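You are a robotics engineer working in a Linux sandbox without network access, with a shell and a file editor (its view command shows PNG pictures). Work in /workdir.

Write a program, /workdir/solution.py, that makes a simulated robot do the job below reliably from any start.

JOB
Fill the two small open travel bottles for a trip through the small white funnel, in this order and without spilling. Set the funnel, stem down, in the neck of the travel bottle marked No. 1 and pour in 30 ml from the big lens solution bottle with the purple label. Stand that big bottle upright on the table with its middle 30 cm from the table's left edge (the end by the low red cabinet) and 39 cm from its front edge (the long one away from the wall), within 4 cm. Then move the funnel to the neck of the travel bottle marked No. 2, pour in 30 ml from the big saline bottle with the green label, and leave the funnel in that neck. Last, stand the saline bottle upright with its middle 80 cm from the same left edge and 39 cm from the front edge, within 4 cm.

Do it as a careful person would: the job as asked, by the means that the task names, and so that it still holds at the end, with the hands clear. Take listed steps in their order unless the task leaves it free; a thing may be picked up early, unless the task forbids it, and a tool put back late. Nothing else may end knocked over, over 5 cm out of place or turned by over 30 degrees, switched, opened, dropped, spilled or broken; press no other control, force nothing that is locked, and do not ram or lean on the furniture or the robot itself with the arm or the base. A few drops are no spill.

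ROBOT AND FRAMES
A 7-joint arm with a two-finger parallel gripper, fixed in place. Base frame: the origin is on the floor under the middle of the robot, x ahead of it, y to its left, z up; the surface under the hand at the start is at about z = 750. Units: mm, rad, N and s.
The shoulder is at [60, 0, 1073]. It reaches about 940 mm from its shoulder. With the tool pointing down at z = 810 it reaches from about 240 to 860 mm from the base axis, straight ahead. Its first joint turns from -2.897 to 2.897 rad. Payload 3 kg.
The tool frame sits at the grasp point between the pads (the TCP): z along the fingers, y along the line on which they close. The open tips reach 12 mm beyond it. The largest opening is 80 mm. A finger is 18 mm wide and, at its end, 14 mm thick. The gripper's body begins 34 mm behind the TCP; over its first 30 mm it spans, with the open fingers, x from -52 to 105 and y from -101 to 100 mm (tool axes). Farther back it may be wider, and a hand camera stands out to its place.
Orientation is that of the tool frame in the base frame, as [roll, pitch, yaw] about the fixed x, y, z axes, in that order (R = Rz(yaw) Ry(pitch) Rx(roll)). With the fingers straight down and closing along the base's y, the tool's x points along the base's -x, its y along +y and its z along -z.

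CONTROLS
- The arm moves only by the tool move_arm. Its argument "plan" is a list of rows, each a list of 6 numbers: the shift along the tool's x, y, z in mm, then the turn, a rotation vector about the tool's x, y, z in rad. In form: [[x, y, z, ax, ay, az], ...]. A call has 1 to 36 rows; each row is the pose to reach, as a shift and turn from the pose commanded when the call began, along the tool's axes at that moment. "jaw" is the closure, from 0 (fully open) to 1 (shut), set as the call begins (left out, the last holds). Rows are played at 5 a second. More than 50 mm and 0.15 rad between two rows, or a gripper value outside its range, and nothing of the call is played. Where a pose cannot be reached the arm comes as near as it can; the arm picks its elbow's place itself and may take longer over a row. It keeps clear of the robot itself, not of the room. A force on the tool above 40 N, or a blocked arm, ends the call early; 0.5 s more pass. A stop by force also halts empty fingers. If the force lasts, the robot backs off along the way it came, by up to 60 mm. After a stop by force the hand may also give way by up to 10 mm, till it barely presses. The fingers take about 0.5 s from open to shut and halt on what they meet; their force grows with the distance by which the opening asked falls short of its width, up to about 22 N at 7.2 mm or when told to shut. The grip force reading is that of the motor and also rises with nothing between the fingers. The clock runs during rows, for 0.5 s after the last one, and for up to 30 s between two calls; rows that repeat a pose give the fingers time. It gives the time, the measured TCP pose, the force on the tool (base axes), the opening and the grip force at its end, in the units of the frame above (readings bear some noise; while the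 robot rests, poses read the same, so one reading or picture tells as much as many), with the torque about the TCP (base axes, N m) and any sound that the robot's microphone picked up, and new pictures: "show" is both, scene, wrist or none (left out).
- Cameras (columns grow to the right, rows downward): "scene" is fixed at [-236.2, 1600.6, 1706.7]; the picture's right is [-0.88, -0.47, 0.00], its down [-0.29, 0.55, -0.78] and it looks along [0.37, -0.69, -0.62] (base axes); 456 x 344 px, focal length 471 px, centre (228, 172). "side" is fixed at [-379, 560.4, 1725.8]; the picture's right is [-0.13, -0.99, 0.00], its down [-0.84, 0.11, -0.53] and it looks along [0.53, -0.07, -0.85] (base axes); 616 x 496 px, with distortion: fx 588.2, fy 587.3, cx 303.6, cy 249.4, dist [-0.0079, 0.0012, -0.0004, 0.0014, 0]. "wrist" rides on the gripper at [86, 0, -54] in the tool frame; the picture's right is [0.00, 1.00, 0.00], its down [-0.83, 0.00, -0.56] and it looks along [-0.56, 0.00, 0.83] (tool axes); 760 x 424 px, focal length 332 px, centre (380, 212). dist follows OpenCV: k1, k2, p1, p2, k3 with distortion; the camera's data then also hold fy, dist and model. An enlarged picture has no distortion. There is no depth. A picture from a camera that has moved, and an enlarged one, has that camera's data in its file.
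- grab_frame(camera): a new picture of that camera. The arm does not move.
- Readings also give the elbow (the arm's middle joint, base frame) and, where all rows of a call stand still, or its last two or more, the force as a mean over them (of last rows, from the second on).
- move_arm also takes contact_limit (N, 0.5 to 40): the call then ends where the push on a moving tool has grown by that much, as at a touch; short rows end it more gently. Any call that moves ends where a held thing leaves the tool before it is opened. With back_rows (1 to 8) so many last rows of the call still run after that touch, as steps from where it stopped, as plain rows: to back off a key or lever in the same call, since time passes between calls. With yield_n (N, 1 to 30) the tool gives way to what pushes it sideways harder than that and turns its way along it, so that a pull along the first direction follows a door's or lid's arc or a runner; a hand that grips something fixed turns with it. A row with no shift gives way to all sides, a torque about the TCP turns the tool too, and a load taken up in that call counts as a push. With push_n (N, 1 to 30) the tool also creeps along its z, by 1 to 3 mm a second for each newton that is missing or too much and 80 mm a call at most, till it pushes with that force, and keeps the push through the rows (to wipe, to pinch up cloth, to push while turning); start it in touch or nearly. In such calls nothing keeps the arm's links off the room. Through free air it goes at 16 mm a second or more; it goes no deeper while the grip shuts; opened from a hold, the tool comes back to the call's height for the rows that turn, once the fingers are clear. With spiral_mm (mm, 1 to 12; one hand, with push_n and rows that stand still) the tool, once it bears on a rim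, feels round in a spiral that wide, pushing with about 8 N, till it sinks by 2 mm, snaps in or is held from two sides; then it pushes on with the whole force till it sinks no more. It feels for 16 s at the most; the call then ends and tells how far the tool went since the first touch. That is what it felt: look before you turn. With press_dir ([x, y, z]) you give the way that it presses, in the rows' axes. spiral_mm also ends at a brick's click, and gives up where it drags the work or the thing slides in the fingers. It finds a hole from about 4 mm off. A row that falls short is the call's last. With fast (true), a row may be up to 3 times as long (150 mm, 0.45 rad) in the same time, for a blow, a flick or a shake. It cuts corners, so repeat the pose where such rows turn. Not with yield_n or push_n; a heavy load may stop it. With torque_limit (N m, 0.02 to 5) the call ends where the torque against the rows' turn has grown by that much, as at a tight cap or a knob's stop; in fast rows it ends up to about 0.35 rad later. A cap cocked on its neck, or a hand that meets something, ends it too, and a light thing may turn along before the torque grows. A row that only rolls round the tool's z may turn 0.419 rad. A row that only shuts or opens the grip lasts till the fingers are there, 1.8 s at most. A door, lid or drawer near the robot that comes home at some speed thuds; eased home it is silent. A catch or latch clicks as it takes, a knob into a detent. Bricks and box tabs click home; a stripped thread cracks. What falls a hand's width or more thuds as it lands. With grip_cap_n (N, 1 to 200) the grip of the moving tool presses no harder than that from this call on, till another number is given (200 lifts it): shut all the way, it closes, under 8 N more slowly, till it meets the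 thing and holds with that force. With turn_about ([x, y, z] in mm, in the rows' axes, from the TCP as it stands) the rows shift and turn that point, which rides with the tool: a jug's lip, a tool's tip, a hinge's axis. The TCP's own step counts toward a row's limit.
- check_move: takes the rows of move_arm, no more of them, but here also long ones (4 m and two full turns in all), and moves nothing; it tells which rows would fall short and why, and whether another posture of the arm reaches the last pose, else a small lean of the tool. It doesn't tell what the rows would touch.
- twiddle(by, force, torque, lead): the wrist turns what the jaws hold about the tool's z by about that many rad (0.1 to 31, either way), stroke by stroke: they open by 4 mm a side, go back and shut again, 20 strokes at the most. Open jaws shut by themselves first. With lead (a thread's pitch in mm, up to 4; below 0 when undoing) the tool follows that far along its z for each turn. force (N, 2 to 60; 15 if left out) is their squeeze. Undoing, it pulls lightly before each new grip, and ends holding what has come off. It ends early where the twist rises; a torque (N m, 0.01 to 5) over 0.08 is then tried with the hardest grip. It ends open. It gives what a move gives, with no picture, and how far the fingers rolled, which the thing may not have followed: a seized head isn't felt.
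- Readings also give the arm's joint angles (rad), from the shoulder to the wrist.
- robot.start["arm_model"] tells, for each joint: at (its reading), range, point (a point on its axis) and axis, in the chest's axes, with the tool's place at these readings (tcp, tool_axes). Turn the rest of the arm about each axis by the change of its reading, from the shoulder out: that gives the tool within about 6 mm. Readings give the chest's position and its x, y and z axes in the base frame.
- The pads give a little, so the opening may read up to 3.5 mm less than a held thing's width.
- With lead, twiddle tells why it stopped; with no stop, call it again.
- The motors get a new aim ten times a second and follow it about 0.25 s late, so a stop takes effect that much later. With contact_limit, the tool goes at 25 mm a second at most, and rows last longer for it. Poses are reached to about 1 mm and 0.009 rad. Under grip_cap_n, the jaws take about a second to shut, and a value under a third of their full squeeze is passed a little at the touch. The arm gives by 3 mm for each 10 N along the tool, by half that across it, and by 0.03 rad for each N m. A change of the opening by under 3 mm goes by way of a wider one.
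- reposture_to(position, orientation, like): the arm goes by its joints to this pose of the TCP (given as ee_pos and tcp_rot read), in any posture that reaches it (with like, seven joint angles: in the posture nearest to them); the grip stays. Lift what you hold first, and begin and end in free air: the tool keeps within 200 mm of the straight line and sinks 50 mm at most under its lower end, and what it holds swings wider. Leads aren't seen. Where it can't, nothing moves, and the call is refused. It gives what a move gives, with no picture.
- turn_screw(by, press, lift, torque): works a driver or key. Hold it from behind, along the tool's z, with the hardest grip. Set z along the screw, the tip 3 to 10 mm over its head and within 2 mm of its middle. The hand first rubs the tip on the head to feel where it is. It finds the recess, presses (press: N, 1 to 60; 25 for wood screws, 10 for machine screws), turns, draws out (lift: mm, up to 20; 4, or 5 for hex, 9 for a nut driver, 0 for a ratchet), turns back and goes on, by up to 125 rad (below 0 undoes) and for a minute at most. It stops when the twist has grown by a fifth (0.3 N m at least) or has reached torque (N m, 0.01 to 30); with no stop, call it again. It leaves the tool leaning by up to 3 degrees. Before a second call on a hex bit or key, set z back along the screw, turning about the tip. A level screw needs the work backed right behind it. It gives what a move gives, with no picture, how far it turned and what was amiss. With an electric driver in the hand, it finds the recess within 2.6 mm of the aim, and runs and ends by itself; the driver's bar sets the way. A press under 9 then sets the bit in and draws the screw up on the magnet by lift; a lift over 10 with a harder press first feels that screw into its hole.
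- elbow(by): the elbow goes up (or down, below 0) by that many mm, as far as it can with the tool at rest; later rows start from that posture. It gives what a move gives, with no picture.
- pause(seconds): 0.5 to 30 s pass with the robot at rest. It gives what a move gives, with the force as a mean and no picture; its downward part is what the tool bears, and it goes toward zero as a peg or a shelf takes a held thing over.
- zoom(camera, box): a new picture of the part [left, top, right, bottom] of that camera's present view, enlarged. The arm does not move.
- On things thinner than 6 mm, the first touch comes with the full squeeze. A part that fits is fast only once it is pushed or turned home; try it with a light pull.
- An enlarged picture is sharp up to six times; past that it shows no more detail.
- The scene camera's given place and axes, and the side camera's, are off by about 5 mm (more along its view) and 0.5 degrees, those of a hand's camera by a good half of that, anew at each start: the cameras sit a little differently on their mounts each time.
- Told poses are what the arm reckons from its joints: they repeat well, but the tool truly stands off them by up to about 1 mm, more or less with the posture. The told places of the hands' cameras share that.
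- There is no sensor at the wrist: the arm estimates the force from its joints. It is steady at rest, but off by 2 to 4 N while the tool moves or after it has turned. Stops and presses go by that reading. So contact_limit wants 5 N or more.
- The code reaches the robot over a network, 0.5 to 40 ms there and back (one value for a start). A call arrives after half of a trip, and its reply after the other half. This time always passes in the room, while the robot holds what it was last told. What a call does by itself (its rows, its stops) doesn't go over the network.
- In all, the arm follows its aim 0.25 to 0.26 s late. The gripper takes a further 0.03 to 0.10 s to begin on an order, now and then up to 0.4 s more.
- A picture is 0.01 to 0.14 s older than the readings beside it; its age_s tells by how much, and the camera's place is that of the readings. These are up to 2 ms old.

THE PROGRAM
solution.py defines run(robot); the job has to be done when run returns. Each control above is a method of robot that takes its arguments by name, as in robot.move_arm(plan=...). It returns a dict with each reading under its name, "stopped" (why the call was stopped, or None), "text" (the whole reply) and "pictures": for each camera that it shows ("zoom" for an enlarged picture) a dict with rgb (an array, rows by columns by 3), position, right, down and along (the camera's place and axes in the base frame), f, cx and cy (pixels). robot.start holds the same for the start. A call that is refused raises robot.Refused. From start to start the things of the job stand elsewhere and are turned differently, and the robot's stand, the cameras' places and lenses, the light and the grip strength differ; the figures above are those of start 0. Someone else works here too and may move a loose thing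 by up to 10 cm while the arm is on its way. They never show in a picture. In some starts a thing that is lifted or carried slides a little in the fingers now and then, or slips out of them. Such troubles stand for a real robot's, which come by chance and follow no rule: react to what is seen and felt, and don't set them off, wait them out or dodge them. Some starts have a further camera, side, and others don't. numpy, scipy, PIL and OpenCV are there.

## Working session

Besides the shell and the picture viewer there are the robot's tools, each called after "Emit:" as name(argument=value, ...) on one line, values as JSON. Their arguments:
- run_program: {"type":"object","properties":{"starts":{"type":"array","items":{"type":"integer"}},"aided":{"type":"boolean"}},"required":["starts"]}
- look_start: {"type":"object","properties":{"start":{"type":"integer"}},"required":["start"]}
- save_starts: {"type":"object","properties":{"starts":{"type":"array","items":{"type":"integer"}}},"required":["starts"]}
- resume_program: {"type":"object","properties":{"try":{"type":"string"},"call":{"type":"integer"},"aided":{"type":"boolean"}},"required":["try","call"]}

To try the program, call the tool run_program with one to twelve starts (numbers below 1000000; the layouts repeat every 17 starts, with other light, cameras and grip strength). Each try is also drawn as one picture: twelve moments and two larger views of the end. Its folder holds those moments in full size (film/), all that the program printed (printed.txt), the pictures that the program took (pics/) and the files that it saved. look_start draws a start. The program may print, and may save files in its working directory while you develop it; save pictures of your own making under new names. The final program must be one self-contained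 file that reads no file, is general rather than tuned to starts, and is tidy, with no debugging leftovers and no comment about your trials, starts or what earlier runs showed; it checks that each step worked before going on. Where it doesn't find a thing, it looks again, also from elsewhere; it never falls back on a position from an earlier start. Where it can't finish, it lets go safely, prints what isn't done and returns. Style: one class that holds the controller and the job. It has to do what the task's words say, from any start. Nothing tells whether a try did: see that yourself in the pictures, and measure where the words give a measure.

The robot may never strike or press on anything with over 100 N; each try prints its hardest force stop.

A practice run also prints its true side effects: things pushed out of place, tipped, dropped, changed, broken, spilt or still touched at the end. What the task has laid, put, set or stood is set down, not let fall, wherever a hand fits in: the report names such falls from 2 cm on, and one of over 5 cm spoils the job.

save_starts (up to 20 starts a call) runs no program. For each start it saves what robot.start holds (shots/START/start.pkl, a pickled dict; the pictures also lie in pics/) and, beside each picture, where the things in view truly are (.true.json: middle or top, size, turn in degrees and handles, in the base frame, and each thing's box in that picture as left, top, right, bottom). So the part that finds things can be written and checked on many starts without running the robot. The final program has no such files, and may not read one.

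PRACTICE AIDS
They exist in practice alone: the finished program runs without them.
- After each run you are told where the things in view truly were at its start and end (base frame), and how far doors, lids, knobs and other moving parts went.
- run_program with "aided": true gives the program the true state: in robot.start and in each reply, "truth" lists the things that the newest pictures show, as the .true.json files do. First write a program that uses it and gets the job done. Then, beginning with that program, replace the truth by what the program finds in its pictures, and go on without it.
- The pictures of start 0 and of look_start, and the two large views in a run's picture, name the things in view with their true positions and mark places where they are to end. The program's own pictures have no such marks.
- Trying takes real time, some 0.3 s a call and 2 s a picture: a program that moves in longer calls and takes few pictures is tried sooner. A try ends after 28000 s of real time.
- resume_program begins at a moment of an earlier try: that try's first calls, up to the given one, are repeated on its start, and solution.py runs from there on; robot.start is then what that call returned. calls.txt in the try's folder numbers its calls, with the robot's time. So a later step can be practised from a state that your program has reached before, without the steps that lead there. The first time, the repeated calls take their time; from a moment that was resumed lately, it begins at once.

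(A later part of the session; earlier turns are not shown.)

```bash
cd /workdir; sed -n 420,840p dev/core.py
```

```text
    def find_table(self, views, height=750.0, cell=10):
        """Lays the table's rectangle over the wood in the pictures, its front toward the robot."""
        ticks = np.arange(-2000, 2000, cell, dtype=float)
        share = self.wood_share(views, np.stack(np.broadcast_arrays(ticks, ticks[:, None], height), -1))
        length, width = (size // cell for size in self.TABLE)
        found = []
        for angle in np.radians(np.arange(360)):
            frame = self.pose(height * UP, self.turn(UP, angle)) @ self.pose(-1500 * X)
            warp = np.c_[frame[:2, :2], (frame[:2, 3] - ticks[0]) / cell]
            total = cv2.integral(cv2.warpAffine(share.astype(np.float32), warp, (3000 // cell, 1500 // cell),
                                                flags=cv2.WARP_INVERSE_MAP | cv2.INTER_LINEAR))
            inside = (total[width:, length:] - total[:-width, length:]
                      - total[width:, :-length] + total[:-width, :-length])
            row, column = np.unravel_index(inside.argmax(), inside.shape)
            found.append((inside.max(), frame @ self.pose(((column - 0.5) * cell, (row - 0.5) * cell, 0))))
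        self.table = max(found, key=lambda entry: entry[0])[1]

    def fit_edges(self, views):
        """Moves the table's frame onto its front and left edges; tells whether both were seen."""
        offsets = np.arange(-150, 150, 1.5)
        along, across = np.arange(60, 1280, 20.0), np.arange(60, 560, 15.0)
        edges = []
        for ticks, points in ((along, self.on_table(along[:, None], offsets)),
                              (across, self.on_table(offsets, across[:, None]))):
            share = self.wood_share(views, points)
            index = np.clip(np.cumsum(share, 1).argmin(1), 10, len(offsets) - 11)
            rows = np.arange(len(ticks))
            sharp = (share[rows, index - 8] < -0.5) & (share[rows, index + 8] > 0.5)
            edges.append((ticks[sharp], offsets[index[sharp]] + 0.75))
        (along, front), (across, left) = edges
        if min(len(front), len(left)) < 6:
            return False
        du, dv, angle = least_squares(
            lambda x: np.r_[x[1] + x[2] * along - front, x[0] - x[2] * across - left],
            (np.median(left), np.median(front), 0), loss="soft_l1", x_scale=(1, 1, 0.002)).x
        self.table = self.table @ self.pose((du, dv, 0), self.turn(UP, angle))
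        return True

    def grain_matches(self, views, height, reach, cell=1.5, half=20):
        """Pixel pairs at which two views show the same patch of wood grain, with their weights."""
        grid = self.on_table(np.arange(0, self.TABLE[0], cell), np.arange(0, self.TABLE[1], cell)[:, None])
        grid[..., 2] = height
        maps = []
        for view in views:
            pixels, smooth = self.project(view, grid), view["smooth"]
            bare = cv2.erode(view["wood"] * (smooth[..., 2] < 0.33 * smooth[..., 0]), np.ones((5, 5)))
            near = np.linalg.norm(grid - view["position"], axis=2) < 750
            seen = ((self.lookup(bare, pixels) > 0.99) & near).astype(np.float32)
            tone = np.log(view["rgb"][..., :2].astype(np.float32).sum(2) + 8)
            tone = np.nan_to_num(self.lookup(tone, pixels), nan=5)
            mean = cv2.GaussianBlur(tone * seen, (0, 0), 5) / (cv2.GaussianBlur(seen, (0, 0), 5) + 1e-6)
            whole = cv2.erode(seen, np.ones((2 * half + 1,) * 2), borderValue=0) > 0
            maps.append(((cv2.GaussianBlur(tone, (0, 0), 0.9) - mean) * seen, whole, pixels))
        matches, wide, plane = [], half + reach, self.table[:3, :2].T
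        for a, b in combinations(range(len(views)), 2):
            both, rows = (maps[a][1] & maps[b][1])[wide:-wide:30, wide:-wide:30], []
            for j, i in np.argwhere(both) * 30 + wide:
                score = cv2.matchTemplate(maps[b][0][j - wide:j + wide + 1, i - wide:i + wide + 1],
                                          maps[a][0][j - half:j + half + 1, i - half:i + half + 1],
                                          cv2.TM_CCOEFF_NORMED)
                row, column = np.unravel_index(score.argmax(), score.shape)
                if score.max() < 0.6 or min(row, column) == 0 or max(row, column) == 2 * reach:
                    continue
                peak = score[row - 1:row + 2, column - 1:column + 2]
                twist = (peak[0, 0] + peak[2, 2] - peak[0, 2] - peak[2, 0]) / 4
                bend = -np.array([[peak[1] @ (1, -2, 1), twist], [twist, peak[:, 1] @ (1, -2, 1)]])
                if np.linalg.eigvalsh(bend)[0] < 1e-3:
                    continue
                slope = np.array([peak[1, 2] - peak[1, 0], peak[2, 1] - peak[0, 1]]) / 2
                shift = (np.array([column, row]) - reach + np.linalg.solve(bend, slope)) * cell
                rows.append((maps[a][2][j, i], self.project(views[b], grid[j, i] + shift @ plane),
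                             np.linalg.cholesky(bend / np.trace(bend)).T @ plane))
            if rows:
                matches.append((a, b, *map(np.array, zip(*rows))))
        return matches

    def calibrate(self, views):
        """Finds how the wrist camera sits on its mount, and the table's height, from the wood grain."""
        def misfit(x):
            cameras, height = [self.remount(view, x) for view in views], self.table[2, 3] + x[6]
            gaps = [np.einsum("nij,nj->ni", weights, self.cast(cameras[a], first, height)
                              - self.cast(cameras[b], second, height)).ravel()
                    for a, b, first, second, weights in matches]
            return np.concatenate(gaps + [0.3 * x / (8, 8, 8, 0.02, 0.02, 0.02, 2)])

        x = np.zeros(7)
        for reach in (9, 3):
            matches = self.grain_matches([self.remount(view, x) for view in views],
                                         self.table[2, 3] + x[6], reach)
            x = least_squares(misfit, x, loss="soft_l1", f_scale=0.3, x_scale=[1] * 3 + [0.003] * 3 + [1]).x
        self.mount = x[:6]
        self.table[2, 3] += x[6]
        return [self.remount(view, x) for view in views]

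    def overview(self, veer):
        """Pictures of the table from several sides, with the fingers and the funnel in them blanked."""
        views, balls = [], self.HAND[:6].copy()
        balls[:, 1] -= np.sign(balls[:, 1]) * (80 - self.reply["finger_gap"]) / 2
        if self.held:
            balls = np.r_[balls, self.load_balls(self.held, self.in_hand)]
        for along, across, heading, dip, distance in self.OVERVIEWS:
            if self.aim(self.on_table(along, across), self.heading(heading + veer), np.radians(dip), distance):
                view, centres = self.snap(), self.apply(self.tool, balls[:, :3])
                radii = 1.3 * balls[:, 3] * view["f"] / ((centres - view["position"]) @ view["along"])
                for pixel, radius in zip(self.project(view, centres).astype(int).tolist(), radii):
                    cv2.circle(view["blue"], pixel, int(radius), np.nan, -1)
                views.append(view)
        return views

    # ---------------------------------------------------------------- finding things

    def presence(self, views, kind, points):
        """How well the views show the outline of an upright thing standing at each point."""
        total, count = 0, 2 * len(self.MARKS[kind])
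        for view in views:
            toward = self.unit((view["position"] - points) * (1, 1, 0))
            aside = np.cross(UP, toward)
            for (degrees, height, radius), side in product(self.MARKS[kind], (1, -1)):
                out = np.cos(np.radians(degrees)) * toward + side * np.sin(np.radians(degrees)) * aside
                inner, outer = (self.lookup(view["blue"], self.project(view, points + height * UP + r * out))
                                for r in (radius - 3, radius + 3))
                step = np.tanh((inner - outer) / (0.5 if kind == "funnel" else 0.15))
                total, count = total + np.nan_to_num(step), count + np.isfinite(step)
        return total / count

    def search(self, views, kind, points, count, avoid=()):
        """Up to count places among a grid of points at which things of a kind stand."""
        score, found = self.presence(views, kind, points), []
        for place, radius in avoid:
            score[np.linalg.norm((points - place)[..., :2], axis=-1) < radius] = 0
        while len(found) < count and score.max() > 0.26:
            place = points.reshape(-1, 3)[score.argmax()]
            score[np.linalg.norm(points - place, axis=-1) < 1.8 * self.BULK[kind][0][0]] = 0
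            found.append(self.fit(views, kind, self.pose(place), 5)[0][:3, 3])
        return found

    def outline(self, view, kind, pose):
        """Points of a thing's outline, 1 mm apart, and their outward normals in the picture."""
        angles = np.linspace(0, 2 * np.pi, 72, endpoint=False)
        ring = np.c_[np.cos(angles), np.sin(angles), 0 * angles]
        hulls, points, normals = [], [], []
        for part in self.SHAPES[kind]:
            corners = self.apply(pose, np.concatenate([z * UP + r * ring for z, r in part]))
            corners += np.maximum(0, 5 - (corners - view["position"]) @ view["along"])[:, None] * view["along"]
            pixels = self.project(view, corners).astype(np.float32)
            hull = cv2.convexHull(pixels, returnPoints=False)[:, 0]
            hulls.append((corners[hull], pixels[hull], np.sign(part[0][1])))
        for corners, pixels, solid in hulls:
            sides, flat = np.roll(corners, -1, 0) - corners, np.roll(pixels, -1, 0) - pixels
            lengths = np.linalg.norm(flat, axis=1) * ((corners - view["position"]) @ view["along"]) / view["f"]
            run = np.r_[0, np.cumsum(lengths)]
            ticks = np.arange(0, run[-1])
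            side = np.searchsorted(run, ticks, "right") - 1
            samples = corners[side] + sides[side] * ((ticks - run[side]) / lengths[side])[:, None]
            spots = self.project(view, samples)
            out = self.unit(np.c_[flat[side, 1], -flat[side, 0]])
            out *= solid * np.sign(((spots - pixels.mean(0)) * out).sum(1))[:, None]
            others = [other for _, other, _ in hulls if other is not pixels and solid > 0]
            free = [all(cv2.pointPolygonTest(other, spot, False) < 0 for other in others) for spot in spots.tolist()]
            points.append(samples[free])
            normals.append(out[free])
        return np.concatenate(points), np.concatenate(normals)

    def edge_strength(self, view, kind, points, normals, offsets, blur):
        """How sharply the blue falls at each offset outward from each outline point.

        Before a pale wall, a big bottle may be the darker of the two.
        """
        scale = view["f"] / ((points - view["position"]) @ view["along"])
        pixels = self.project(view, points)[:, None] + offsets[:, None] * (normals * scale[:, None])[:, None]
        blue, width = self.lookup(view["blue"], pixels), max(3, 7 / np.median(scale), 7 * blur)
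        fall = -10 * width * gaussian_filter1d(blue, width, axis=1, order=1)
        if kind == "big":
            fall = np.where(np.roll(blue, -12, 1) > 0.7, 1.5 * np.abs(fall), fall)
        return np.tanh(np.maximum(fall, 0)), scale

    def fit(self, views, kind, pose, reach, shifts=(X, Y), tilts=(), pivot=0.0):
        """Shifts and tilts a thing onto its outline in the views; gives its pose and the fit's quality."""
        def strength(x):
            position = np.clip((x @ effect.T - offsets[0]) / 0.1, 0, len(offsets) - 1.001)
            index, rows = position.astype(int), np.arange(len(effect))
            share = position - index
            return (edges[rows, index] * (1 - share) + edges[rows, index + 1] * share).mean(-1)

        for stage, extent in enumerate((reach, 2.0, 1.0)):
            offsets = np.arange(-1.5 * extent - 2, 1.5 * extent + 2, 0.1)
            centre, effect, edges = self.apply(pose, pivot * UP), [], []
            for view in views:
                points, normals = self.outline(view, kind, pose)
                values, scale = self.edge_strength(view, kind, points, normals, offsets, extent / 10)
                seen = np.isfinite(values[:, len(offsets) // 2])
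                motions = list(shifts) + [np.cross(tilt, points - centre) / 50 for tilt in tilts]
                moved = [self.project(view, points + 0.1 * m) - self.project(view, points) for m in motions]
                effect.append(((np.array(moved) * normals).sum(2) * 10 / scale).T[seen])
                edges.append(np.nan_to_num(values[seen]))
            effect, edges = np.concatenate(effect), np.concatenate(edges)
            if len(effect) < 30:
                return pose, 0.0
            x = np.zeros(effect.shape[1])
            if stage == 0:
                trials = np.zeros((31 * 31, len(x)))
                trials[:, :2] = list(product(np.linspace(-extent, extent, 31), repeat=2))
                x = trials[strength(trials).argmax()]
            simplex = np.vstack([x, x + 0.2 * extent * np.eye(len(x))])
            x = minimize(lambda x: -strength(x), x, method="Nelder-Mead",
                         options=dict(initial_simplex=simplex, xatol=0.01, fatol=1e-5)).x
            axes = self.turn(x[len(shifts):] @ np.reshape(tilts, (-1, 3)), 1 / 50) @ pose[:3, :3]
            pose = self.pose(centre + x[:len(shifts)] @ np.array(shifts) - pivot * axes[:, 2], axes)
        return pose, strength(x)

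    def purple_over_green(self, view, place):
        """Above 0 where a big bottle shows a purple label, below where a green one, else 0."""
        toward = view["position"] - place
        angles, heights = np.arctan2(toward[1], toward[0]) + np.linspace(-1.2, 1.2, 40), np.arange(20, 64, 2)
        red, green, blue = self.lookup(view["smooth"], self.project(view, self.wall(place, 33, angles, heights))).T
        purple, green = (red > 1.3 * green) & (blue > 0.95 * green), green > 1.1 * np.maximum(red, blue)
        return (purple.mean() - green.mean()) * (max(purple.mean(), green.mean()) > 0.05)

    @staticmethod
    def wall(place, radius, angles, heights):
        """Points on an upright cylinder, a row for each height."""
        around = radius * np.c_[np.cos(angles), np.sin(angles), 0 * angles]
        return place + around + heights[:, None, None] * UP

    @staticmethod
    def sketch(line, width, box, blur):
        """A dark stroke within a box, at 8 pixels to the mm."""
        image = np.zeros((int((box[3] - box[1]) * 32), int((box[2] - box[0]) * 32)), np.uint8)
        cv2.polylines(image, [np.int32((np.array(line) - box[:2]) * 32)], False, 255, int(width * 32))
        image = cv2.resize(image.astype(np.float32), None, fx=0.25, fy=0.25, interpolation=cv2.INTER_AREA)
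        return -cv2.GaussianBlur(image, (0, 0), blur)

    def one_over_two(self, view, place):
        """Above 0 where a travel bottle's sticker reads 1, below where it reads 2, else 0."""
        place = self.fit([view], "small", self.pose(place), 3)[0][:3, 3]
        toward = view["position"] - place
        angles = np.arctan2(toward[1], toward[0]) + np.arange(-26, 24, 0.125) / 16.9
        wall = self.wall(place, 16.9, angles, np.arange(44, 14, -0.125))
        flat = np.nan_to_num(self.lookup(view["smooth"], self.project(view, wall)))
        flat = cv2.GaussianBlur(flat[..., 1] + flat[..., 2], (0, 0), 1)
        frame, found = self.sketch(self.FRAME, 1.25, (-8, -5.75, 1.75, 5.75), 2.2), []
        for shear in (-0.12, 0, 0.12):
            image = cv2.warpAffine(flat, np.array([[1, 0, 0], [shear, 1.0, -200 * shear]]), flat.shape[::-1],
                                   borderMode=cv2.BORDER_REPLICATE)
            _, score, _, (column, row) = cv2.minMaxLoc(cv2.matchTemplate(image, frame, cv2.TM_CCOEFF_NORMED))
            found.append((score, image[row + 22:row + 74, column + 14:column + 56]))
        score, window = max(found, key=lambda entry: entry[0])
        one, two = (max(cv2.matchTemplate(window, self.sketch(digit, 0.6, (-5.5, -2, -1.75, 2.75), blur),
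                                          cv2.TM_CCOEFF_NORMED).max() for blur in (1.8, 3))
                    for digit in self.DIGITS)
        return one - two + 0.08 if score > 0.72 and max(one, two) > 0.78 else 0.0

    def tell_apart(self, kind, places, views):
        """Puts two like bottles in order: by one that has stayed put, else by reading them from round about."""
        names = [name for name in self.KINDS if self.KINDS[name] == kind]
        for order in (places, places[::-1]):
            if any(np.linalg.norm(self.places.get(name, np.inf) - place) < 15 for name, place in zip(names, order)):
                return dict(zip(names, order))
        judge = self.purple_over_green if kind == "big" else self.one_over_two
        evidence = sum(judge(view, places[0]) - judge(view, places[1]) for view in views)
        for count, degrees in enumerate((90, 170, 10, 240, 310, 130, 50, 205, 340, 275, 190, 110)):
            if abs(evidence) > 0.4:
                break
            target = places[(count + self.setbacks) % 2] + 40 * UP
            if self.aim(target, self.heading(degrees + 15 * self.setbacks), np.radians(50), 300):
                for sign, place in zip((1, -1), places):
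                    if np.linalg.norm(place - self.tool[:3, 3]) < 420 and self.in_view(place + 40 * UP):
                        evidence += sign * judge(self.close_up(place + 40 * UP, 48), place)
        if abs(evidence) < 0.15:
            raise RuntimeError(f"{' and '.join(names)} could not be told apart")
        return dict(zip(names, places[::1 if evidence > 0 else -1]))

    def find_things(self, views):
        """Finds all bottles and the funnel in the views; tells whether none is missing."""
        grid = self.on_table(np.arange(80, 1200, 4), np.arange(20, 560, 4)[:, None])
        big, small, others = self.search(views, "big", grid, 2), [], {}
        avoid = [(place, 48) for place in big]
        if self.held is None:
            seats = np.array([grid + height * UP for height in (self.IN_CUP, self.IN_NECK)])
            for funnel in self.search(views, "funnel", seats, 1, avoid):
                others["funnel"], stand = funnel, np.r_[funnel[:2], self.table[2, 3]]
                avoid.append((stand, 35))
                if funnel[2] - stand[2] > self.IN_NECK / 2:
                    small.append(self.fit(views, "small", self.pose(stand), 3)[0][:3, 3])
                else:
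                    others["cup"] = stand
        small += self.search(views, "small", grid, 2 - len(small), avoid)
        if len(big + small) < 4 or not (others or self.held):
            return False
        self.places.update(others)
        self.strangers = [(place, "big") for place in big] + [(place, "small") for place in small]
        self.places.update(self.tell_apart("big", big, views))
        self.places.update(self.tell_apart("small", small, []))
        self.strangers = []
        return True

    def survey(self):
        """Finds the table and the things on it, from more and more sides till nothing is missing."""
        fixed, views = [self.develop(picture) for picture in self.robot.start["pictures"].values()], []
        for veer in (0, 35, -35):
            if not self.edges_seen:
                self.find_table(fixed + views)
            views += self.overview(veer + (0, 18, -18)[self.setbacks % 3])
            if not self.edges_seen:
                self.fit_edges(views)
                views = self.calibrate(views)
                self.edges_seen = self.fit_edges(views)
            if self.edges_seen and self.find_things(views):
                return
        raise RuntimeError("not all things were found standing on the table")

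    def confirm(self, name, view, slack=4.5):
        """Measures a standing bottle, which has to be where it was."""
        pose, quality = self.fit([view], self.KINDS[name], self.pose(self.places[name]), slack + 2)
        if quality < 0.3 or np.linalg.norm(pose[:3, 3] - self.places[name]) > slack:
            raise RuntimeError(f"the {name} is not where it was")
        self.places[name] = pose[:3, 3]

    def see_held(self, *earlier):
        """Measures what the fingers hold, which may have slid or swung; gives the picture."""
        kind, fits = self.KINDS[self.held], []
        view = self.snap() if kind == "big" else self.close_up(self.apply(self.carried(), 33 * UP), 48)
        views = [self.remount(dict(other, told=self.camera), self.mount) for other in (view, *earlier)]
        for swing, reach in ((0, 2), (0, 9), (0.1, 9), (-0.1, 9), (0.2, 9), (-0.2, 9)):
            grip = self.pose(np.zeros(3), self.turn(Y, swing)) @ self.in_hand
            grip, quality = self.fit(views, kind, grip, reach, (X, UP, Y), (Y, np.cross(Y, grip[:3, 2])),
                                     110 if kind == "big" else 50)
            length, angle = self.span(grip, self.in_hand)
            fits.append((quality - 0.04 * min(1, max(length / 4, angle / 0.05)), grip))
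        quality, grip = max(fits, key=lambda entry: entry[0])
        if quality < 0.38:
            raise RuntimeError(f"the {self.held} is not seen in the fingers")
        self.in_hand = grip
        return view

    def carried(self):
        """The pose of what the fingers hold."""
        return self.tool @ self.in_hand

    # ---------------------------------------------------------------- the funnel

    def from_above(self, point, count=24):
        """Poses of the tool pointing down at a point, turned in all ways."""
        return self.pose(point, self.facing(np.arange(count) * 2 * np.pi / count, np.pi / 2))

    def rim(self):
        return self.places["funnel"] + self.FUNNEL_HEIGHT * UP

    def see_funnel(self, slack=6):
        """Measures the funnel's rim from close by; it has to be upright and where it was."""
        view = self.close_up(self.rim() - 10 * UP, 50)
        pose, quality = self.fit([view], "funnel", self.pose(self.places["funnel"]), slack + 2,
                                 (X, Y, UP), (X, Y), self.FUNNEL_HEIGHT)
        shift = self.apply(pose, self.FUNNEL_HEIGHT * UP) - self.rim()
        if quality < 0.55 or np.linalg.norm(shift) > slack:
            raise RuntimeError("the funnel is not where it should be")
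        self.places["funnel"] = self.places["funnel"] + shift

    def follow_funnel(self, view):
        """Seeks the funnel round its place and moves it there with its bottle; gives how far that is."""
        ticks = np.arange(-135, 136, 3)
        grid = self.places["funnel"] + np.stack(np.broadcast_arrays(ticks, ticks[:, None], 0), -1)
        found = self.search([view], "funnel", grid, 1)
        pose, quality = self.fit([view], "funnel", self.pose(found[0]), 2) if found else (None, 0)
        if quality < 0.5:
            raise RuntimeError("the funnel is not to be seen in the bottle's neck")
        shift = pose[:3, 3] - self.places["funnel"]
        for name in self.under_funnel():
            self.places[name] = self.places[name] + shift
        return np.linalg.norm(shift)

    def take_funnel(self):
        grasps, stands = self.from_above(self.rim() - self.RIM_DEPTH * UP), self.under_funnel()
        hovers = self.shifted(grasps, 50 * UP)
        q, index = self.postures(hovers)
        _, cost = self.rehearse(q, [hovers[index], grasps[index]], ignore=stands)
        cost += 0.1 * np.abs(q - self.q).sum(1) + 0.3 * np.abs(q[:, 4])
        choice = self.best(cost, 1, "take the funnel")[0]
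        self.travel(hovers[index[choice]], q[choice])
        for height in (22, 0):
            self.see_funnel()
            grasp = self.pose(self.rim() - self.RIM_DEPTH * UP, grasps[index[choice], :3, :3])
            self.move(self.shifted(grasp, height * UP), speed=60)
        self.grip(0, force=6)
        if not 44 < self.reply["finger_gap"] < 54:
            raise RuntimeError("the fingers missed the funnel")
        self.grip(0)
        self.held, self.taken_from = "funnel", self.places.pop("funnel")
        self.in_hand = np.linalg.inv(self.tool) @ self.pose(self.taken_from)
        for stand in stands:
            if self.KINDS[stand] == "small":
                self.free_stem(stand)
        self.move(self.shifted(grasp, 60 * UP), speed=50)
        self.see_held()

    def free_stem(self, bottle):
        """Draws the stem a little way out of a neck, and rocks it loose if the bottle comes along."""
        seat, place = self.tool, self.places[bottle]
        for _ in range(5):
            self.move(self.shifted(seat, 9 * UP), speed=10)
            view = self.close_up(place + 40 * UP, 45)
            pose, _ = self.fit([view], "small", self.pose(place + 4 * UP), 7, (UP, seat[:3, 1]))
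            if pose[2, 3] - place[2] < 4:
                return
            low = self.shifted(seat, 3 * UP)
            self.play([low] * 2 + [self.shifted(low, self.turn(UP, a)[:, 0] * 2) for a in np.arange(28) * 1.2] + [low])
        raise RuntimeError(f"the funnel sticks in {bottle}")

    def under_funnel(self):
        """The funnel and what it stands in."""
        funnel = self.places.get("funnel", np.inf)
        return [name for name, place in self.places.items() if np.linalg.norm((place - funnel)[:2]) < 15]

    def carry_funnel(self, stand):
        """Brings the funnel over a stand, turned so that the camera sees bare table behind the stem."""
        load, place = self.load_balls(self.held, self.in_hand), self.places[stand]
        seats = self.from_above(place + (self.seat_height(stand) + self.FUNNEL_HEIGHT) * UP)
        hovers = self.shifted(seats, 48 * UP)
        behind = place - 65 * seats[:, :3, 0]
        clutter = sum(np.maximum(0, 1 - np.linalg.norm(behind - other, axis=1) / 90)
```

```bash
cd /workdir; sed -n 840,1250p dev/core.py
```

```text
        clutter = sum(np.maximum(0, 1 - np.linalg.norm(behind - other, axis=1) / 90)
                      for name, other in self.places.items() if name != stand)
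        ways = []
        for height in (170, 240):
            up = self.pose(np.r_[self.tool[:2, 3], self.table[2, 3] + height], self.tool[:3, :3])
            over = self.shifted(hovers, (up[2, 3] - hovers[0, 2, 3]) * UP)
            q, cost = self.rehearse(np.tile(self.q, (len(seats), 1)), [up, over, hovers], load, [stand])
            cost += self.rehearse(q, [hovers, seats], None, [stand])[1]
            cost += 0.1 * np.abs(q - self.q).sum(1) + height / 100 + 4 * clutter
            ways += zip(cost, [up] * len(cost), over, hovers)
        way = ways[self.best(np.array([way[0] for way in ways]), 1, "carry the funnel")[0]]
        self.move(*way[1:], speed=110)

    def seat_height(self, stand):
        return self.IN_CUP if stand == "cup" else self.IN_NECK

    def see_mouth(self, bottle):
        """Measures a travel bottle's mouth and the stem in the fingers, from over it and from both sides."""
        hover, mouths, stems = self.tool, [], []
        self.confirm(bottle, self.close_up(self.places[bottle] + 55 * UP, 55))
        mouth = self.places[bottle] + self.SMALL_HEIGHT * UP
        for side in (-1, 1):
            self.move(self.shifted(hover, 35 * side * hover[:3, 1]), speed=100)
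            mouths.append(self.close_up(mouth, 22))
            stems.append(self.see_held())
        self.move(hover, speed=100)
        self.see_held(*stems)
        mouth, quality = self.fit(mouths, "mouth", self.pose(mouth), 2, (X, Y, UP))
        if quality < 0.5:
            raise RuntimeError(f"the mouth of {bottle} is not seen")
        return mouth[:3, 3]

    def funnel_has_slid(self):
        """Tells whether the funnel has slid in the fingers; the finer measure taken before is kept."""
        grip = self.in_hand
        self.see_held()
        seen, self.in_hand = self.in_hand, grip
        return self.span(seen, grip)[0] > 2.5

    def upright_at(self, tip):
        """The nearest pose of the tool that has the funnel upright with its tip at a point."""
        axes = self.carried()[:3, :3]
        lean = self.turn(self.unit(np.cross(axes[:, 2], UP)), np.arccos(min(1, axes[2, 2])))
        return self.holding(tip, lean @ axes)

    def enter_mouth(self, mouth):
        """Lines the stem up just over the mouth and tries it; tells whether it went in."""
        self.move(self.upright_at(mouth + 12 * UP), speed=60)
        for count in range(5):
            if self.funnel_has_slid():
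                return False
            miss = mouth + 3 * UP - self.carried()[:3, 3]
            if count == 4 or (np.linalg.norm(miss[:2]) < 0.5 and abs(miss[2]) < 1.5):
                break
            self.nudge(miss * (1, 1, 0) + max(0, miss[2] + 8) * UP, min(miss[2], -8) * UP)
        for step, depth in ((miss[2] - 7, 2.3), (-4, 5.5), (-8, 13)):
            self.nudge(step * UP)
            if self.carried()[2, 3] > mouth[2] - depth:
                return False
        return True

    def put_funnel(self, bottle):
        self.carry_funnel(bottle)
        hover = self.tool
        for attempt in range(9):
            probe = 0.6 * np.sqrt(max(0, attempt - 1)) * self.turn(UP, 2.4 * attempt)[:, 0]
            if self.enter_mouth(self.see_mouth(bottle) + probe):
                break
            self.move(self.pose(np.r_[self.tool[:2, 3], hover[2, 3]], self.tool[:3, :3]), speed=50)
        else:
            raise RuntimeError(f"the funnel's stem does not go into {bottle}")
        self.see_held()
        self.confirm(bottle, self.close_up(self.places[bottle] + 45 * UP, 55))
        if np.linalg.norm((self.carried()[:3, 3] - self.places[bottle])[:2]) > 6:
            raise RuntimeError(f"the funnel's stem is beside {bottle}")
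        self.release(self.places[bottle] + self.IN_NECK * UP)
        self.move(self.shifted(self.tool, 45 * UP), speed=60)
        self.see_funnel()

    def return_funnel(self):
        """Sets the funnel down in its cup."""
        self.carry_funnel("cup")
        self.see_held()
        self.move(self.upright_at(self.places["cup"] + (self.IN_CUP + 6) * UP), speed=25, contact_limit=6)
        self.release(self.places["cup"] + self.IN_CUP * UP)
        self.move(self.shifted(self.tool, 60 * UP), speed=60)

    # ---------------------------------------------------------------- the big bottles

    def holding(self, origin, axes):
        """The tool's pose that puts the thing in the hand at an origin with these axes."""
        return self.pose(origin, axes) @ np.linalg.inv(self.in_hand)

    def standing(self, place, heading, height=0.0, back=0.0):
        axes = self.turn(UP, heading)
        return self.holding(place + height * UP - back * axes[..., 0], axes)

    def gauging(self, way):
        """The pose in which the camera sees the levels in both bottles."""
        axes = self.turn(UP, way[..., 0])
        origin = self.rim() - 210 * axes[..., 0] + 190 * way[..., 2:] * axes[..., 1]
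        origin[..., 2] = self.table[2, 3] + self.CARRY + 6
        return self.holding(origin, axes @ self.turn(Y, 0.17))

    def pouring(self, way, tilt, short=9.0, above=15.0):
        """The pose with the bottle tilted, its lip short of the funnel's middle and above its rim."""
        heading, swing = way[..., 0], way[..., 1]
        toward = self.turn(UP, heading + swing)[..., 0]
        axes = self.turn(np.cross(UP, toward), tilt) @ self.turn(UP, heading)
        lip = self.LIP * self.turn(UP, swing)[..., 0] + self.BIG_HEIGHT * UP
        lip = np.einsum("...ij,...j->...i", axes, lip)
        return self.holding(self.rim() - short * toward + above * UP - lip, axes)

    def ready(self, way, tilt):
        """The poses on the way to pouring: upright beside the funnel, and tilted short of the flow."""
        tilted = self.pouring(way, tilt, 13, 25)
        origin = tilted[..., :3, 3].copy()
        origin[..., 2] = self.table[2, 3]
        return self.standing(origin, way[..., 0], self.CARRY), tilted

    def lifted(self, tool):
        """The poses above these at which the bottle clears the small things."""
        bottom = (tool @ self.in_hand)[..., 2:3, 3]
        return self.shifted(tool, (self.table[2, 3] + self.CARRY - bottom) * UP)

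    def plan_pours(self, q, starts, bottle, count):
        """Ways to pour (heading, swing of the spout, side to gauge from) that follow on each start."""
        options = np.array(list(product(np.radians(np.arange(0, 360, 15)),
                                        np.radians((-78, -60, -45, 45, 60, 78)), (-1, 1))))
        ahead = starts[:, :2, 2] @ np.array([np.cos(options[:, 0]), np.sin(options[:, 0])])
        source, option = np.nonzero(ahead > -0.45)
        ways, load = options[option], self.load_balls(bottle, self.in_hand)
        gauge, (upright, tilted) = self.gauging(ways), self.ready(ways, np.radians(66))
        q, cost = self.rehearse(q[source], [starts[source], gauge, upright], load, [bottle])
        keep = cost < 100
        source, ways, q, cost, upright, tilted = (a[keep] for a in (source, ways, q, cost, upright, tilted))
        self.best(cost, 1, f"pour from the {bottle}")
        keys = [upright, tilted, self.pouring(ways, np.radians(75)), self.pouring(ways, np.radians(86))]
        cost += 2 * self.rehearse(q, keys, load, [bottle] + self.under_funnel())[1]
        cost += np.abs(np.abs(ways[:, 1]) - np.radians(60))
        order = self.best(cost, count, f"pour from the {bottle}")
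        return source[order], ways[order], q[order], upright[order], cost[order]

    def plan_stands(self, q, starts, bottle, goal, refuge):
        """Ways that follow on each start to stand the bottle at its goal, a little beside it, or at a refuge."""
        spots = np.r_[[goal], goal + 16 * self.turn(UP, np.arange(4) * np.pi / 2)[..., 0], [refuge]]
        source, heading, spot = np.array(list(np.ndindex(len(q), 30, len(spots)))).T
        heading = heading * np.pi / 15
        keep = (starts[source, :2, 2] * np.c_[np.cos(heading), np.sin(heading)]).sum(1) > -0.45
        source, heading, spot = source[keep], heading[keep], spot[keep]
        places = spots[spot]
        down = self.standing(places, heading)
        keys = [starts[source], self.lifted(down), down, self.standing(places, heading, 0, 45),
                self.standing(places, heading, 90, 90)]
        q, cost = self.rehearse(q[source], keys[:3], self.load_balls(bottle, self.in_hand), [bottle])
        cost += self.rehearse(q, keys[2:], None, [bottle])[1] + np.array([0, 0.7, 0.7, 0.7, 0.7, 40])[spot]
        return source, places, heading, cost

    def plan_grasp(self, bottle, goal):
        """The heading and posture for the grasp from which pouring and standing go best."""
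        headings, place = np.radians(np.arange(0, 360, 10)), self.places[bottle]
        q, index = self.postures(self.standing(place, headings, 80, 100))
        headings = headings[index]
        keys = [self.standing(place, headings, *offset) for offset in ((80, 100), (0, 48), (0, 0), (self.CARRY, 0))]
        lifted, cost = self.rehearse(q, keys, None, [bottle])
        cost += 100 * (self.clearance(q) < 10)
        order = self.best(cost, len(cost), f"grasp the {bottle}")
        order = np.concatenate([order[side * q[order, 4] > 0][:12:2] for side in (-1, 1)])
        source, _, ends, poses, pour_cost = self.plan_pours(lifted[order], keys[-1][order], bottle, 200)
        source, first = np.unique(order[source], return_index=True)
        then, _, _, stand_cost = self.plan_stands(ends[first], poses[first], bottle, goal, place)
        total = (cost[source] + pour_cost[first])[then] + stand_cost
        choice = source[then[self.best(total, 1, f"stand the {bottle} at its place")[0]]]
        return headings[choice], q[choice]

    def take_bottle(self, bottle, goal):
        self.in_hand = self.pose((-self.GRIP_HEIGHT, 0, self.GRIP_DEPTH), self.facing(0, 0))
        heading, posture = self.plan_grasp(bottle, goal)
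        self.travel(self.standing(self.places[bottle], heading, 80, 100), posture)
        self.confirm(bottle, self.snap())
        for back in (48, 0):
            self.move(self.standing(self.places[bottle], heading, 0, back), speed=70)
            self.confirm(bottle, self.snap())
        self.grip(0)
        if not 60 < self.reply["finger_gap"] < 70:
            raise RuntimeError(f"the fingers missed the {bottle}")
        self.held, self.taken_from = bottle, self.places.pop(bottle)
        self.in_hand = np.linalg.inv(self.tool) @ self.pose(self.taken_from, self.turn(UP, heading))
        self.in_hand[1, 3] = 0
        self.move(self.lifted(self.tool), speed=70)
        self.see_held()

    def stand_bottle(self, goal):
        bottle = self.held
        _, places, headings, cost = self.plan_stands(self.q[None], self.tool[None], bottle, goal, self.taken_from)
        choice = self.best(cost, 1, f"stand the {bottle} at its place")[0]
        place, heading = places[choice], headings[choice]
        for height in (self.CARRY, 16):
            self.move(self.standing(place, heading, height), speed=110, spin=0.4)
            self.see_held()
        for _ in range(3):
            self.move(self.standing(place, heading, -2), speed=10, contact_limit=6)
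            self.see_held()
            if self.carried()[2, 3] < place[2] + 2.5:
                break
        else:
            raise RuntimeError(f"the {bottle} does not come down on the table")
        self.release(place)
        self.move(self.shifted(self.tool, 3 * UP - 45 * self.tool[:3, 2]), speed=50)
        self.move(self.standing(place, heading, 90, 90), speed=100)
        self.confirm(bottle, self.snap(), 8)

    # ---------------------------------------------------------------- dosing

    def bore(self):
        """Heights along a big bottle, half a mm apart, and its inner radius at each."""
        heights = np.arange(0.25, self.BIG_HEIGHT, 0.5)
        profile = np.array(self.SHAPES["big"][0] + [(134, self.LIP + self.WALL)])
        return heights, np.interp(heights, *profile.T) - self.WALL

    def volume(self, level):
        heights, radii = self.bore()
        return np.interp(level, heights + 0.25, np.cumsum(np.pi * radii ** 2) / 2000)

    def capacity(self, tilt):
        """What a big bottle holds at a tilt without running over."""
        heights, radii = self.bore()
        x = np.clip((self.LIP + (heights - self.BIG_HEIGHT) / np.tan(tilt)[..., None]) / radii, -1, 1)
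        return (radii ** 2 * (np.arccos(x) - x * np.sqrt(1 - x ** 2))).sum(-1) / 2000

    def tilt_for(self, volume):
        return brentq(lambda tilt: self.capacity(tilt) - volume, 0.3, 1.9)

    def outflow(self, volume, record, offset):
        """What runs over the lip during a record of times and tilts, by the law of a weir."""
        left, (times, tilts) = volume, np.array(record).T
        for capacity in self.capacity(np.interp(np.arange(times[0], times[-1], 0.05), times, tilts) + offset):
            left -= 0.05 * min(30, self.WEIR * max(0, left - capacity) ** 2)
        return volume - left

    def level(self, view, pose, bore, levels, sector):
        """The height along a bottle's axis of the liquid's grey surface, and how plain its edge is."""
        angles, axis = np.linspace(-sector, sector, 90)[:, None], pose[:3, 2]
        aside = self.unit(np.cross(axis, pose[:3, 3] - view["position"]))
        ring = np.cos(angles) * np.cross(aside, axis) + np.sin(angles) * aside
        ring -= ring[:, 2:] / axis[2] * axis
        grey = cv2.GaussianBlur(view["smooth"][..., 1] / view["smooth"][..., 0], (0, 0), 0.8)
        middles = pose[:3, 3] + levels[:, None, None] * axis
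        inner, outer = (self.lookup(grey, self.project(view, middles + r * ring)) for r in (bore - 0.5, bore + 0.5))
        score = np.nan_to_num(np.tanh((inner - outer) / 0.12)).mean(1)
        weights = np.maximum(0, score - score.max() + 0.1) * (np.abs(levels - levels[score.argmax()]) < 1.5)
        return weights @ levels / weights.sum(), score.max()

    def gauge(self, way):
        """Goes to the gauging pose; gives the volume in the held bottle and how far the funnel has moved."""
        self.move(self.gauging(way), speed=110, spin=0.4)
        for _ in range(3):
            self.check(self.robot.pause(seconds=1.5))
            view = self.see_held()
            level, quality = self.level(view, self.carried(), self.BIG_BORE, np.arange(55, 115, 0.05), 1.0)
            if quality > 0.45:
                return self.volume(level), self.follow_funnel(view)
        raise RuntimeError(f"the level in the {self.held} is not seen")

    def filling(self, small, given):
        """What a travel bottle holds: the mean of what was given and its own level, where that is plain."""
        area = np.pi * self.SMALL_BORE ** 2 / 1000
        view = self.close_up(self.places[small] + 50 * UP, 62)
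        pose, _ = self.fit([view], "small", self.pose(self.places[small]), 3)
        levels = 1 + given / area + np.arange(-4, 4, 0.1)
        level, quality = self.level(view, pose, self.SMALL_BORE, levels, np.pi)
        return (given + (level - 1) * area) / 2 if quality > 0.4 and given > 18 else given

    def tip(self, way, tilt, rows, wait=0):
        """Waits, then tilts the bottle about its lip; gives the times and tilts that it went through."""
        def lean():
            return np.arccos(self.carried()[2, 2])

        before, shares = lean(), np.r_[np.zeros(wait), np.arange(1, rows + 1) / rows]
        self.play(self.between(self.tool, self.pouring(way, tilt), shares))
        now = self.reply["time_s"]
        return [(now - 0.25 - 0.2 * rows, before), (now - 0.25, lean()), (now, lean())]

    def pour(self, way, volume, amount, offset):
        """Tilts the bottle till about that amount should have run out; gives the times and tilts."""
        brink = self.tilt_for(volume) - offset
        upright, tilted = self.ready(way, brink - 0.14)
        self.move(upright, speed=110)
        try:
            self.move(tilted, speed=60, spin=0.3)
            if self.follow_funnel(self.see_held()) > 8:
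                raise RuntimeError("the funnel has moved")
            record = self.tip(way, brink - 0.03, 8)
            excess = min(14, np.sqrt(amount / self.WEIR / 1.6))
            record += self.tip(way, self.tilt_for(volume - excess - amount / 2) - offset, 5)
            now, tilt = record[-1]
            waits = np.r_[0:8, 8:33:4]
            poured = [self.outflow(volume, record + [(end, tilt), (end + 0.6, tilt - 0.08)], offset)
                      for end in now + 0.35 + 0.2 * waits]
            record += self.tip(way, tilt - 0.08, 3, round(np.interp(amount, poured, waits)))
        finally:
            self.move(self.ready(way, brink - 0.14)[1], speed=12, spin=0.1)
            self.move(self.ready(way, brink - 0.14)[0], speed=60, spin=0.35)
        return record

    def dose(self, small):
        """Pours in ever smaller portions, measuring after each, till the dose is in."""
        way, record, offset = None, None, -self.CLING
        for _ in range(14):
            if way is None:
                way = self.plan_pours(self.q[None], self.tool[None], self.held, 1)[1][0]
            volume, moved = self.gauge(way)
            self.filled[small] = self.filling(small, self.full.setdefault(self.held, volume) - volume)
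            if not self.lacks(small):
                return
            if record:
                offset = self.learn(offset, before, record, before - volume)
            if abs(self.in_hand[0, 3] + self.GRIP_HEIGHT) > 14 or self.in_hand[0, 2] < 0.99:
                raise RuntimeError(f"the {self.held} has slid too far in the fingers")
            if moved > 8:
                way = record = None
                continue
            before, record = volume, self.pour(way, volume, 0.55 * (self.DOSE - self.filled[small]) + 0.7, offset)
        raise RuntimeError(f"the dose does not get into {small}")

    def learn(self, offset, volume, record, poured):
        """Moves the offset of the tilt toward the one that explains what a pour gave."""
        trials = offset + np.linspace(-0.015, 0.015, 16)
        gives = [self.outflow(volume, record, trial) for trial in trials]
        return (offset + np.interp(max(poured, 0.05), gives, trials)) / 2

    # ---------------------------------------------------------------- the job

    def lacks(self, small):
        return self.filled[small] < self.DOSE - self.DOSE_SLACK

    def astray(self, big, spot):
        return big not in self.places or np.linalg.norm(self.places[big] - self.on_table(*spot)) > self.PLACE_SLACK

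    def undone(self):
        left = []
        for big, small, spot in self.ORDERS:
            if self.lacks(small):
                left.append(f"{small} has {self.filled[small]:.0f} of its {self.DOSE:.0f} ml")
            if self.astray(big, spot):
                left.append(f"the {big} is not at its place")
        if small not in self.under_funnel():
            left.append(f"the funnel is not in {small}")
        return left

    def serve(self, big, small, spot):
        """Does what is left of one order."""
        if (self.lacks(small) or small == self.ORDERS[-1][1]) and small not in self.under_funnel():
            if self.held is None:
                self.take_funnel()
            self.put_funnel(small)
        if self.held is None and (self.lacks(small) or self.astray(big, spot)):
            self.take_bottle(big, self.on_table(*spot))
            if self.lacks(small):
                self.dose(small)
            self.stand_bottle(self.on_table(*spot))

    def recover(self):
        """Stands a held bottle down, or opens the empty fingers, and raises the hand over all things."""
        self.note(self.robot.pause(seconds=1.0))
        if self.reply["finger_gap"] < 40:
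            self.held = None
        for big, _, spot in self.ORDERS:
            if self.held == big:
                self.stand_bottle(self.on_table(*spot))
        if self.held is None:
            self.grip(80)
        rise = self.BIG_HEIGHT + 40 - self.lowest(self.q[None])[0]
        if rise > 0:
            self.move(self.shifted(self.tool, rise * UP), speed=70)

    def work(self):
        for _ in range(self.ROUNDS):
            try:
                if self.table is not None:
                    self.recover()
                self.survey()
                if not self.undone():
                    return
                for order in self.ORDERS:
                    self.serve(*order)
                    if self.lacks(order[1]):
                        break
            except Exception as trouble:
                self.setback(trouble)
        self.give_up()

    def give_up(self):
        """Sets down what the hand holds and tells what is not done."""
        for _ in range(3):
            try:
                self.recover()
                if self.held:
                    self.return_funnel()
                break
            except Exception as trouble:
                self.setback(trouble)
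        print("Not done:", "; ".join(self.undone() or ["the last look at the table"]))

    def setback(self, trouble):
        self.setbacks += 1
        print("Setback:", trouble)


def run(robot):
    BottleFiller(robot).work()
```

```bash
cd /workdir; cat dev/dbg.py; cat dev/kp.py; cat dev/ed.py; cat dev/res.sh; cat dev/mk.sh
```

```text
import time, pickle, traceback
np.set_printoptions(precision=1, suppress=True, linewidth=200)
STATE=('table','mount','places','held','in_hand','edges_seen','full','filled','taken_from')
class Spy:
    def __init__(s, robot):
        s._r=robot; s.start=robot.start; s.Refused=robot.Refused; s.truth={}; s.n=0; s.t=0; s.log=open('log.txt','w'); s.last=[]; s.eat(robot.start,'start')
    def say(s,*a):
        print(f'[{s.n} {s.t:.0f}s]',*a,file=s.log); s.log.flush()
    def eat(s,r,name):
        s.t=r.get('time_s',s.t)
        if r.get('stopped'): s.say('STOP',name,r['stopped'],r.get('force'),r.get('finger_gap'))
        if 'pictures' in r and r['pictures'] and r.get('truth'):
            s.last=r['truth']
            for t in r['truth']:
                if 'centre' not in t or 'cap' in t['name'] or 'lid' in t['name']: continue
                k=t['name']+(str(t.get('yaw')) if 0 else '')
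                L=s.truth.setdefault(k,[]); c=np.array(t['centre'])
                if not any(np.linalg.norm(c-o)<3 for o in L):
                    L.append(c)
                    if s.n>0 and not s.carrying(k): s.say('  truth',k,c,'yaw',t.get('yaw'),'tilt',t.get('tilt'))
    owner=None
    def carrying(s,k): return s.owner is not None and s.owner.held is not None and k.endswith(s.owner.held)
    def near(s,name,p):
        L=[t for t in s.last if 'centre' in t and t['name'].startswith(name)]
        return min(L,key=lambda t:np.linalg.norm((t['centre']-p)[:2])) if L else None
    def __getattr__(s,name):
        f=getattr(s._r,name)
        def g(**k):
            try: r=f(**k)
            except s.Refused as e: s.say('REFUSED',name,e,str(k)[:300]); raise
            s.n+=1; s.eat(r,name); return r
        return g
class Dbg(BottleFiller):
    NAMES={'big':('lens sol','saline'),'small':'travel','funnel':'small funnel','mouth':'travel'}; HALF={'mouth':-39.5,'big':78.5,'small':40,'funnel':28}
    count=0
    def keep(s,tag,**d):
        s.count+=1
        d.update(truth=s.robot.last,tool=s.tool,table=s.table,places=dict(s.places),in_hand=s.in_hand,held=s.held,n=s.robot.n)
        def slim(v):
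            if isinstance(v,dict) and 'rgb' in v: return {k:(cv2.imencode('.png',x)[1] if k=='rgb' else x) for k,x in v.items() if k not in('smooth','blue','wood')}
            return [slim(x) for x in v] if isinstance(v,list) else v
        pickle.dump({k:slim(v) for k,v in d.items()},open(f'k{s.count:03d}_{tag}.pkl','wb'))
    def fit(s,views,kind,pose,reach,*a,**k):
        out,q=super().fit(views,kind,pose,reach,*a,**k)
        if s.quiet is not None: s.quiet.append(q); return out,q
        c=s.apply(out,s.HALF[kind]*UP); t=s.robot.near(s.NAMES[kind],c)
        s.robot.say('fit',kind,len(views),'q %.2f'%q,'moved',out[:3,3]-pose[:3,3],'tilt %.1f'%np.degrees(np.arccos(min(1,out[2,2]))),'| err',None if t is None else c-t['centre'],t and t.get('tilt'))
        if len(views)==1: s.keep('fit_'+kind,view=views[0],before=pose,after=out,q=q)
        return out,q
    quiet=None
    def see_held(s,*e):
        h=s.in_hand; s.quiet=Q=[]
        try: v=super().see_held(*e)
        finally: s.quiet=None
        kind=s.KINDS[s.held]; out=s.carried(); c=s.apply(out,s.HALF[kind]*UP); t=s.robot.near(s.NAMES[kind],c); H=s.in_hand
        s.robot.say('held',kind,'q',' '.join('%.0f'%(100*q) for q in Q),'grip',H[:3,3],'swing %.1f'%np.degrees(H[2 if kind=='big' else 0,2]),'d %.1f'%s.span(h,H)[0],'tilt %.1f'%np.degrees(np.arccos(min(1,out[2,2]))),'| err',None if t is None else c-t['centre'],t and t.get('tilt'))
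        s.keep('fit_'+kind,view=v,before=s.tool@h,after=out,q=max(Q)); return v
    def calibrate(s,views):
        v=super().calibrate(views); s.robot.say('mount',s.mount[:3],np.degrees(s.mount[3:])*10,'z %.1f'%s.table[2,3]); s.keep('over',views=v); return v
    def fit_edges(s,views):
        ok=super().fit_edges(views); tb=[t for t in s.robot.start.get('truth',[]) if t['name']=='table']
        if tb:
            T=s.pose(tb[0]['top'],s.turn(UP,np.radians(tb[0]['yaw'])))@s.pose((-470,-450,0))
            s.robot.say('edges',ok,[s.apply(np.linalg.inv(T),s.on_table(u,390))-(u,390,0) for u in(300,800)])
        return ok
    def purple_over_green(s,v,p):
        r=super().purple_over_green(v,p); r and s.robot.say('purple %.3f'%r,p); return r
    def one_over_two(s,v,p):
        r=super().one_over_two(v,p); s.robot.say('digit %.2f'%r,p); return r
    def reposture(s,q,splits=3):
        q0=s.q; super().reposture(q,splits)
        if np.abs(s.q-q).max()>.1: s.robot.say('reposture',splits,'dq %.2f'%np.abs(s.q-q).max(),q0,q,s.q)
    def best(s,cost,count,what):
        s.robot.say('best',what,len(cost),'feasible',(cost<100).sum(),'min %.2f'%cost.min()); return super().best(cost,count,what)
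    def note(s,reply):
        super().note(reply)
        if s.table is not None:
            with open('state.txt','a') as f: print(s.robot.n,repr({k:(v.tolist() if isinstance(v,np.ndarray) else {a:np.asarray(c).tolist() for a,c in v.items()} if isinstance(v,dict) else v) for k,v in vars(s).items() if k in STATE}),file=f)
    def restore(s,d):
        for k,v in d.items(): setattr(s,k,np.array(v) if isinstance(v,list) else {a:np.array(c) for a,c in v.items()} if isinstance(v,dict) else v)
        return s
    def level(s,*a):
        r=super().level(*a); s.robot.say('level %.2f q %.2f'%r,'-> %.1f'%(s.volume(r[0]) if a[2]>20 else (r[0]-1)*.835)); s.keep('level',view=a[0],pose=a[1],bore=a[2],r=r); return r
    def pour(s,way,volume,amount,offset):
        s.robot.say('pour',np.degrees(way[:2]),way[2],'vol %.1f amount %.1f offset %.2f'%(volume,amount,np.degrees(offset)))
        r=super().pour(way,volume,amount,offset); s.keep('pour',record=r,volume=volume,way=way); s.robot.say('  rec',' '.join('%.1f:%.1f'%(t-r[0][0],np.degrees(a)) for t,a in r[3:8]),'model %.1f'%s.outflow(volume,r,offset)); return r
    def enter_mouth(s,m):
        r=super().enter_mouth(m); s.robot.say('ENTER',r,(s.tool@s.in_hand)[:3,3]-m); return r
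    def setback(s,t):
        s.robot.say('SETBACK',traceback.format_exc(limit=-3)); super().setback(t)
    def find_things(s,views):
        if s.places: s.keep('over',views=views)
        r=super().find_things(views); s.robot.say('FOUND',r,{k[:4]+k[-1]:s.apply(np.linalg.inv(s.table),v).round().tolist() for k,v in s.places.items()}); return r
    def filling(s,small,given):
        r=super().filling(small,given); s.robot.say('FILL %.1f given %.1f'%(r,given)); return r
    def grip(s,gap,force=200):
        super().grip(gap,force); s.robot.say('grip',gap,s.reply['finger_gap'],s.reply['grasp_force'],'at',s.tool[:3,3],s.reply['force'])
def run(robot):
    spy=Spy(robot); t=time.process_time()
    s=spy.owner=Dbg(spy)
    try: s.work(); print('filled',np.array(list(s.filled.values())))
    except Exception: spy.say(traceback.format_exc()); print(traceback.format_exc().splitlines()[-1])
    spy.say('end cpu %.0f'%(time.process_time()-t))
import pickle,glob,cv2,numpy as np,sys,os
from core import *
from mos import mosaic
np.set_printoptions(precision=2,suppress=True,linewidth=200)
class R:
    def grab_frame(s,camera): return s.start
_r=R(); _r.start=pickle.load(open('/workdir/shots/0/start.pkl','rb')); B=BottleFiller(_r)
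def fat(v):
    if isinstance(v,dict) and 'rgb' in v: return B.develop(dict(v,rgb=cv2.imdecode(v['rgb'],1)))
    return [fat(x) for x in v] if isinstance(v,list) else v
def load(f): 
    d={k:fat(v) for k,v in pickle.load(open(f,'rb')).items()}; d['file']=f; return d
def files(run,pat=''): return sorted(glob.glob(f'/workdir/runs/{run}/k*{pat}*.pkl'))
def draw(v,kind,pose,im=None,col=(0,255,0)):
    im=(v['rgb'] if im is None else im).copy()
    for p in B.project(v,B.outline(v,kind,pose)[0][::2]): cv2.circle(im,(int((p[0]-.5)*16),int((p[1]-.5)*16)),14,col,-1,cv2.LINE_AA,4)
    return im
def dots(v,P,im=None,col=(0,255,0)):
    im=(v['rgb'] if im is None else im).copy()
    for p in B.project(v,P).reshape(-1,2):
        if np.isfinite(p).all(): cv2.circle(im,(int((p[0]-.5)*16),int((p[1]-.5)*16)),14,col,-1,cv2.LINE_AA,4)
    return im
def show(ims,cols=3,w=None):
    if os.path.exists('/tmp/t.png'): os.remove('/tmp/t.png')
    mosaic(ims,'/tmp/t.png',cols,w)
def unroll(view,pose,radius,low,high,dl=.1,amax=70,da=1,key='smooth'):
    levels, angles = np.arange(high,low,-dl), np.radians(np.arange(-amax,amax+.01,da)); axis = pose[:3, 2]
    aside = B.unit(np.cross(axis, pose[:3, 3] - view["position"]))
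    ring = radius * (np.cos(angles)[:, None] * np.cross(aside, axis) + np.sin(angles)[:, None] * aside)
    points = pose[:3, 3] + ring + (levels[:, None, None] - ring[:, 2:] / axis[2]) * axis
    return np.nan_to_num(B.lookup(view[key], B.project(view, points)))
import re
def sub(name,new,f='/workdir/dev/core.py'):
    """replace method `name` (with its decorator) by new text"""
    s=open(f).read()
    m=re.search(r'(    @staticmethod\n)?    def '+name+r'\(.*?(?=\n    @staticmethod|\n    def |\n    # ---|\n\ndef run)',s,re.S)
    assert m,name
    open(f,'w').write(s[:m.start()]+new.strip('\n')+('\n' if new.strip() else '')+s[m.end()+(0 if new.strip() else 1):])
def rep(a,b,f='/workdir/dev/core.py'):
    s=open(f).read(); assert s.count(a)==1,(s.count(a),a); open(f,'w').write(s.replace(a,b))
#!/bin/bash
# res.sh RUN CALL script : builds solution.py with the state of that call as S
cd /workdir; cat dev/core.py dev/dbg.py > solution.py
echo "S=$(awk -v n=$2 '$1<=n{l=$0} END{sub(/^[0-9]+ /,"",l); print l}' runs/$1/state.txt | sed 's/np.float64//g')" >> solution.py; cat dev/$3 >> solution.py
#!/bin/bash
cd /workdir
if [ -n "$1" ]; then cat dev/core.py dev/dbg.py ${2:+dev/$2} > solution.py; else cp dev/core.py solution.py; fi
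python -c "import ast;ast.parse(open('solution.py').read())"
```

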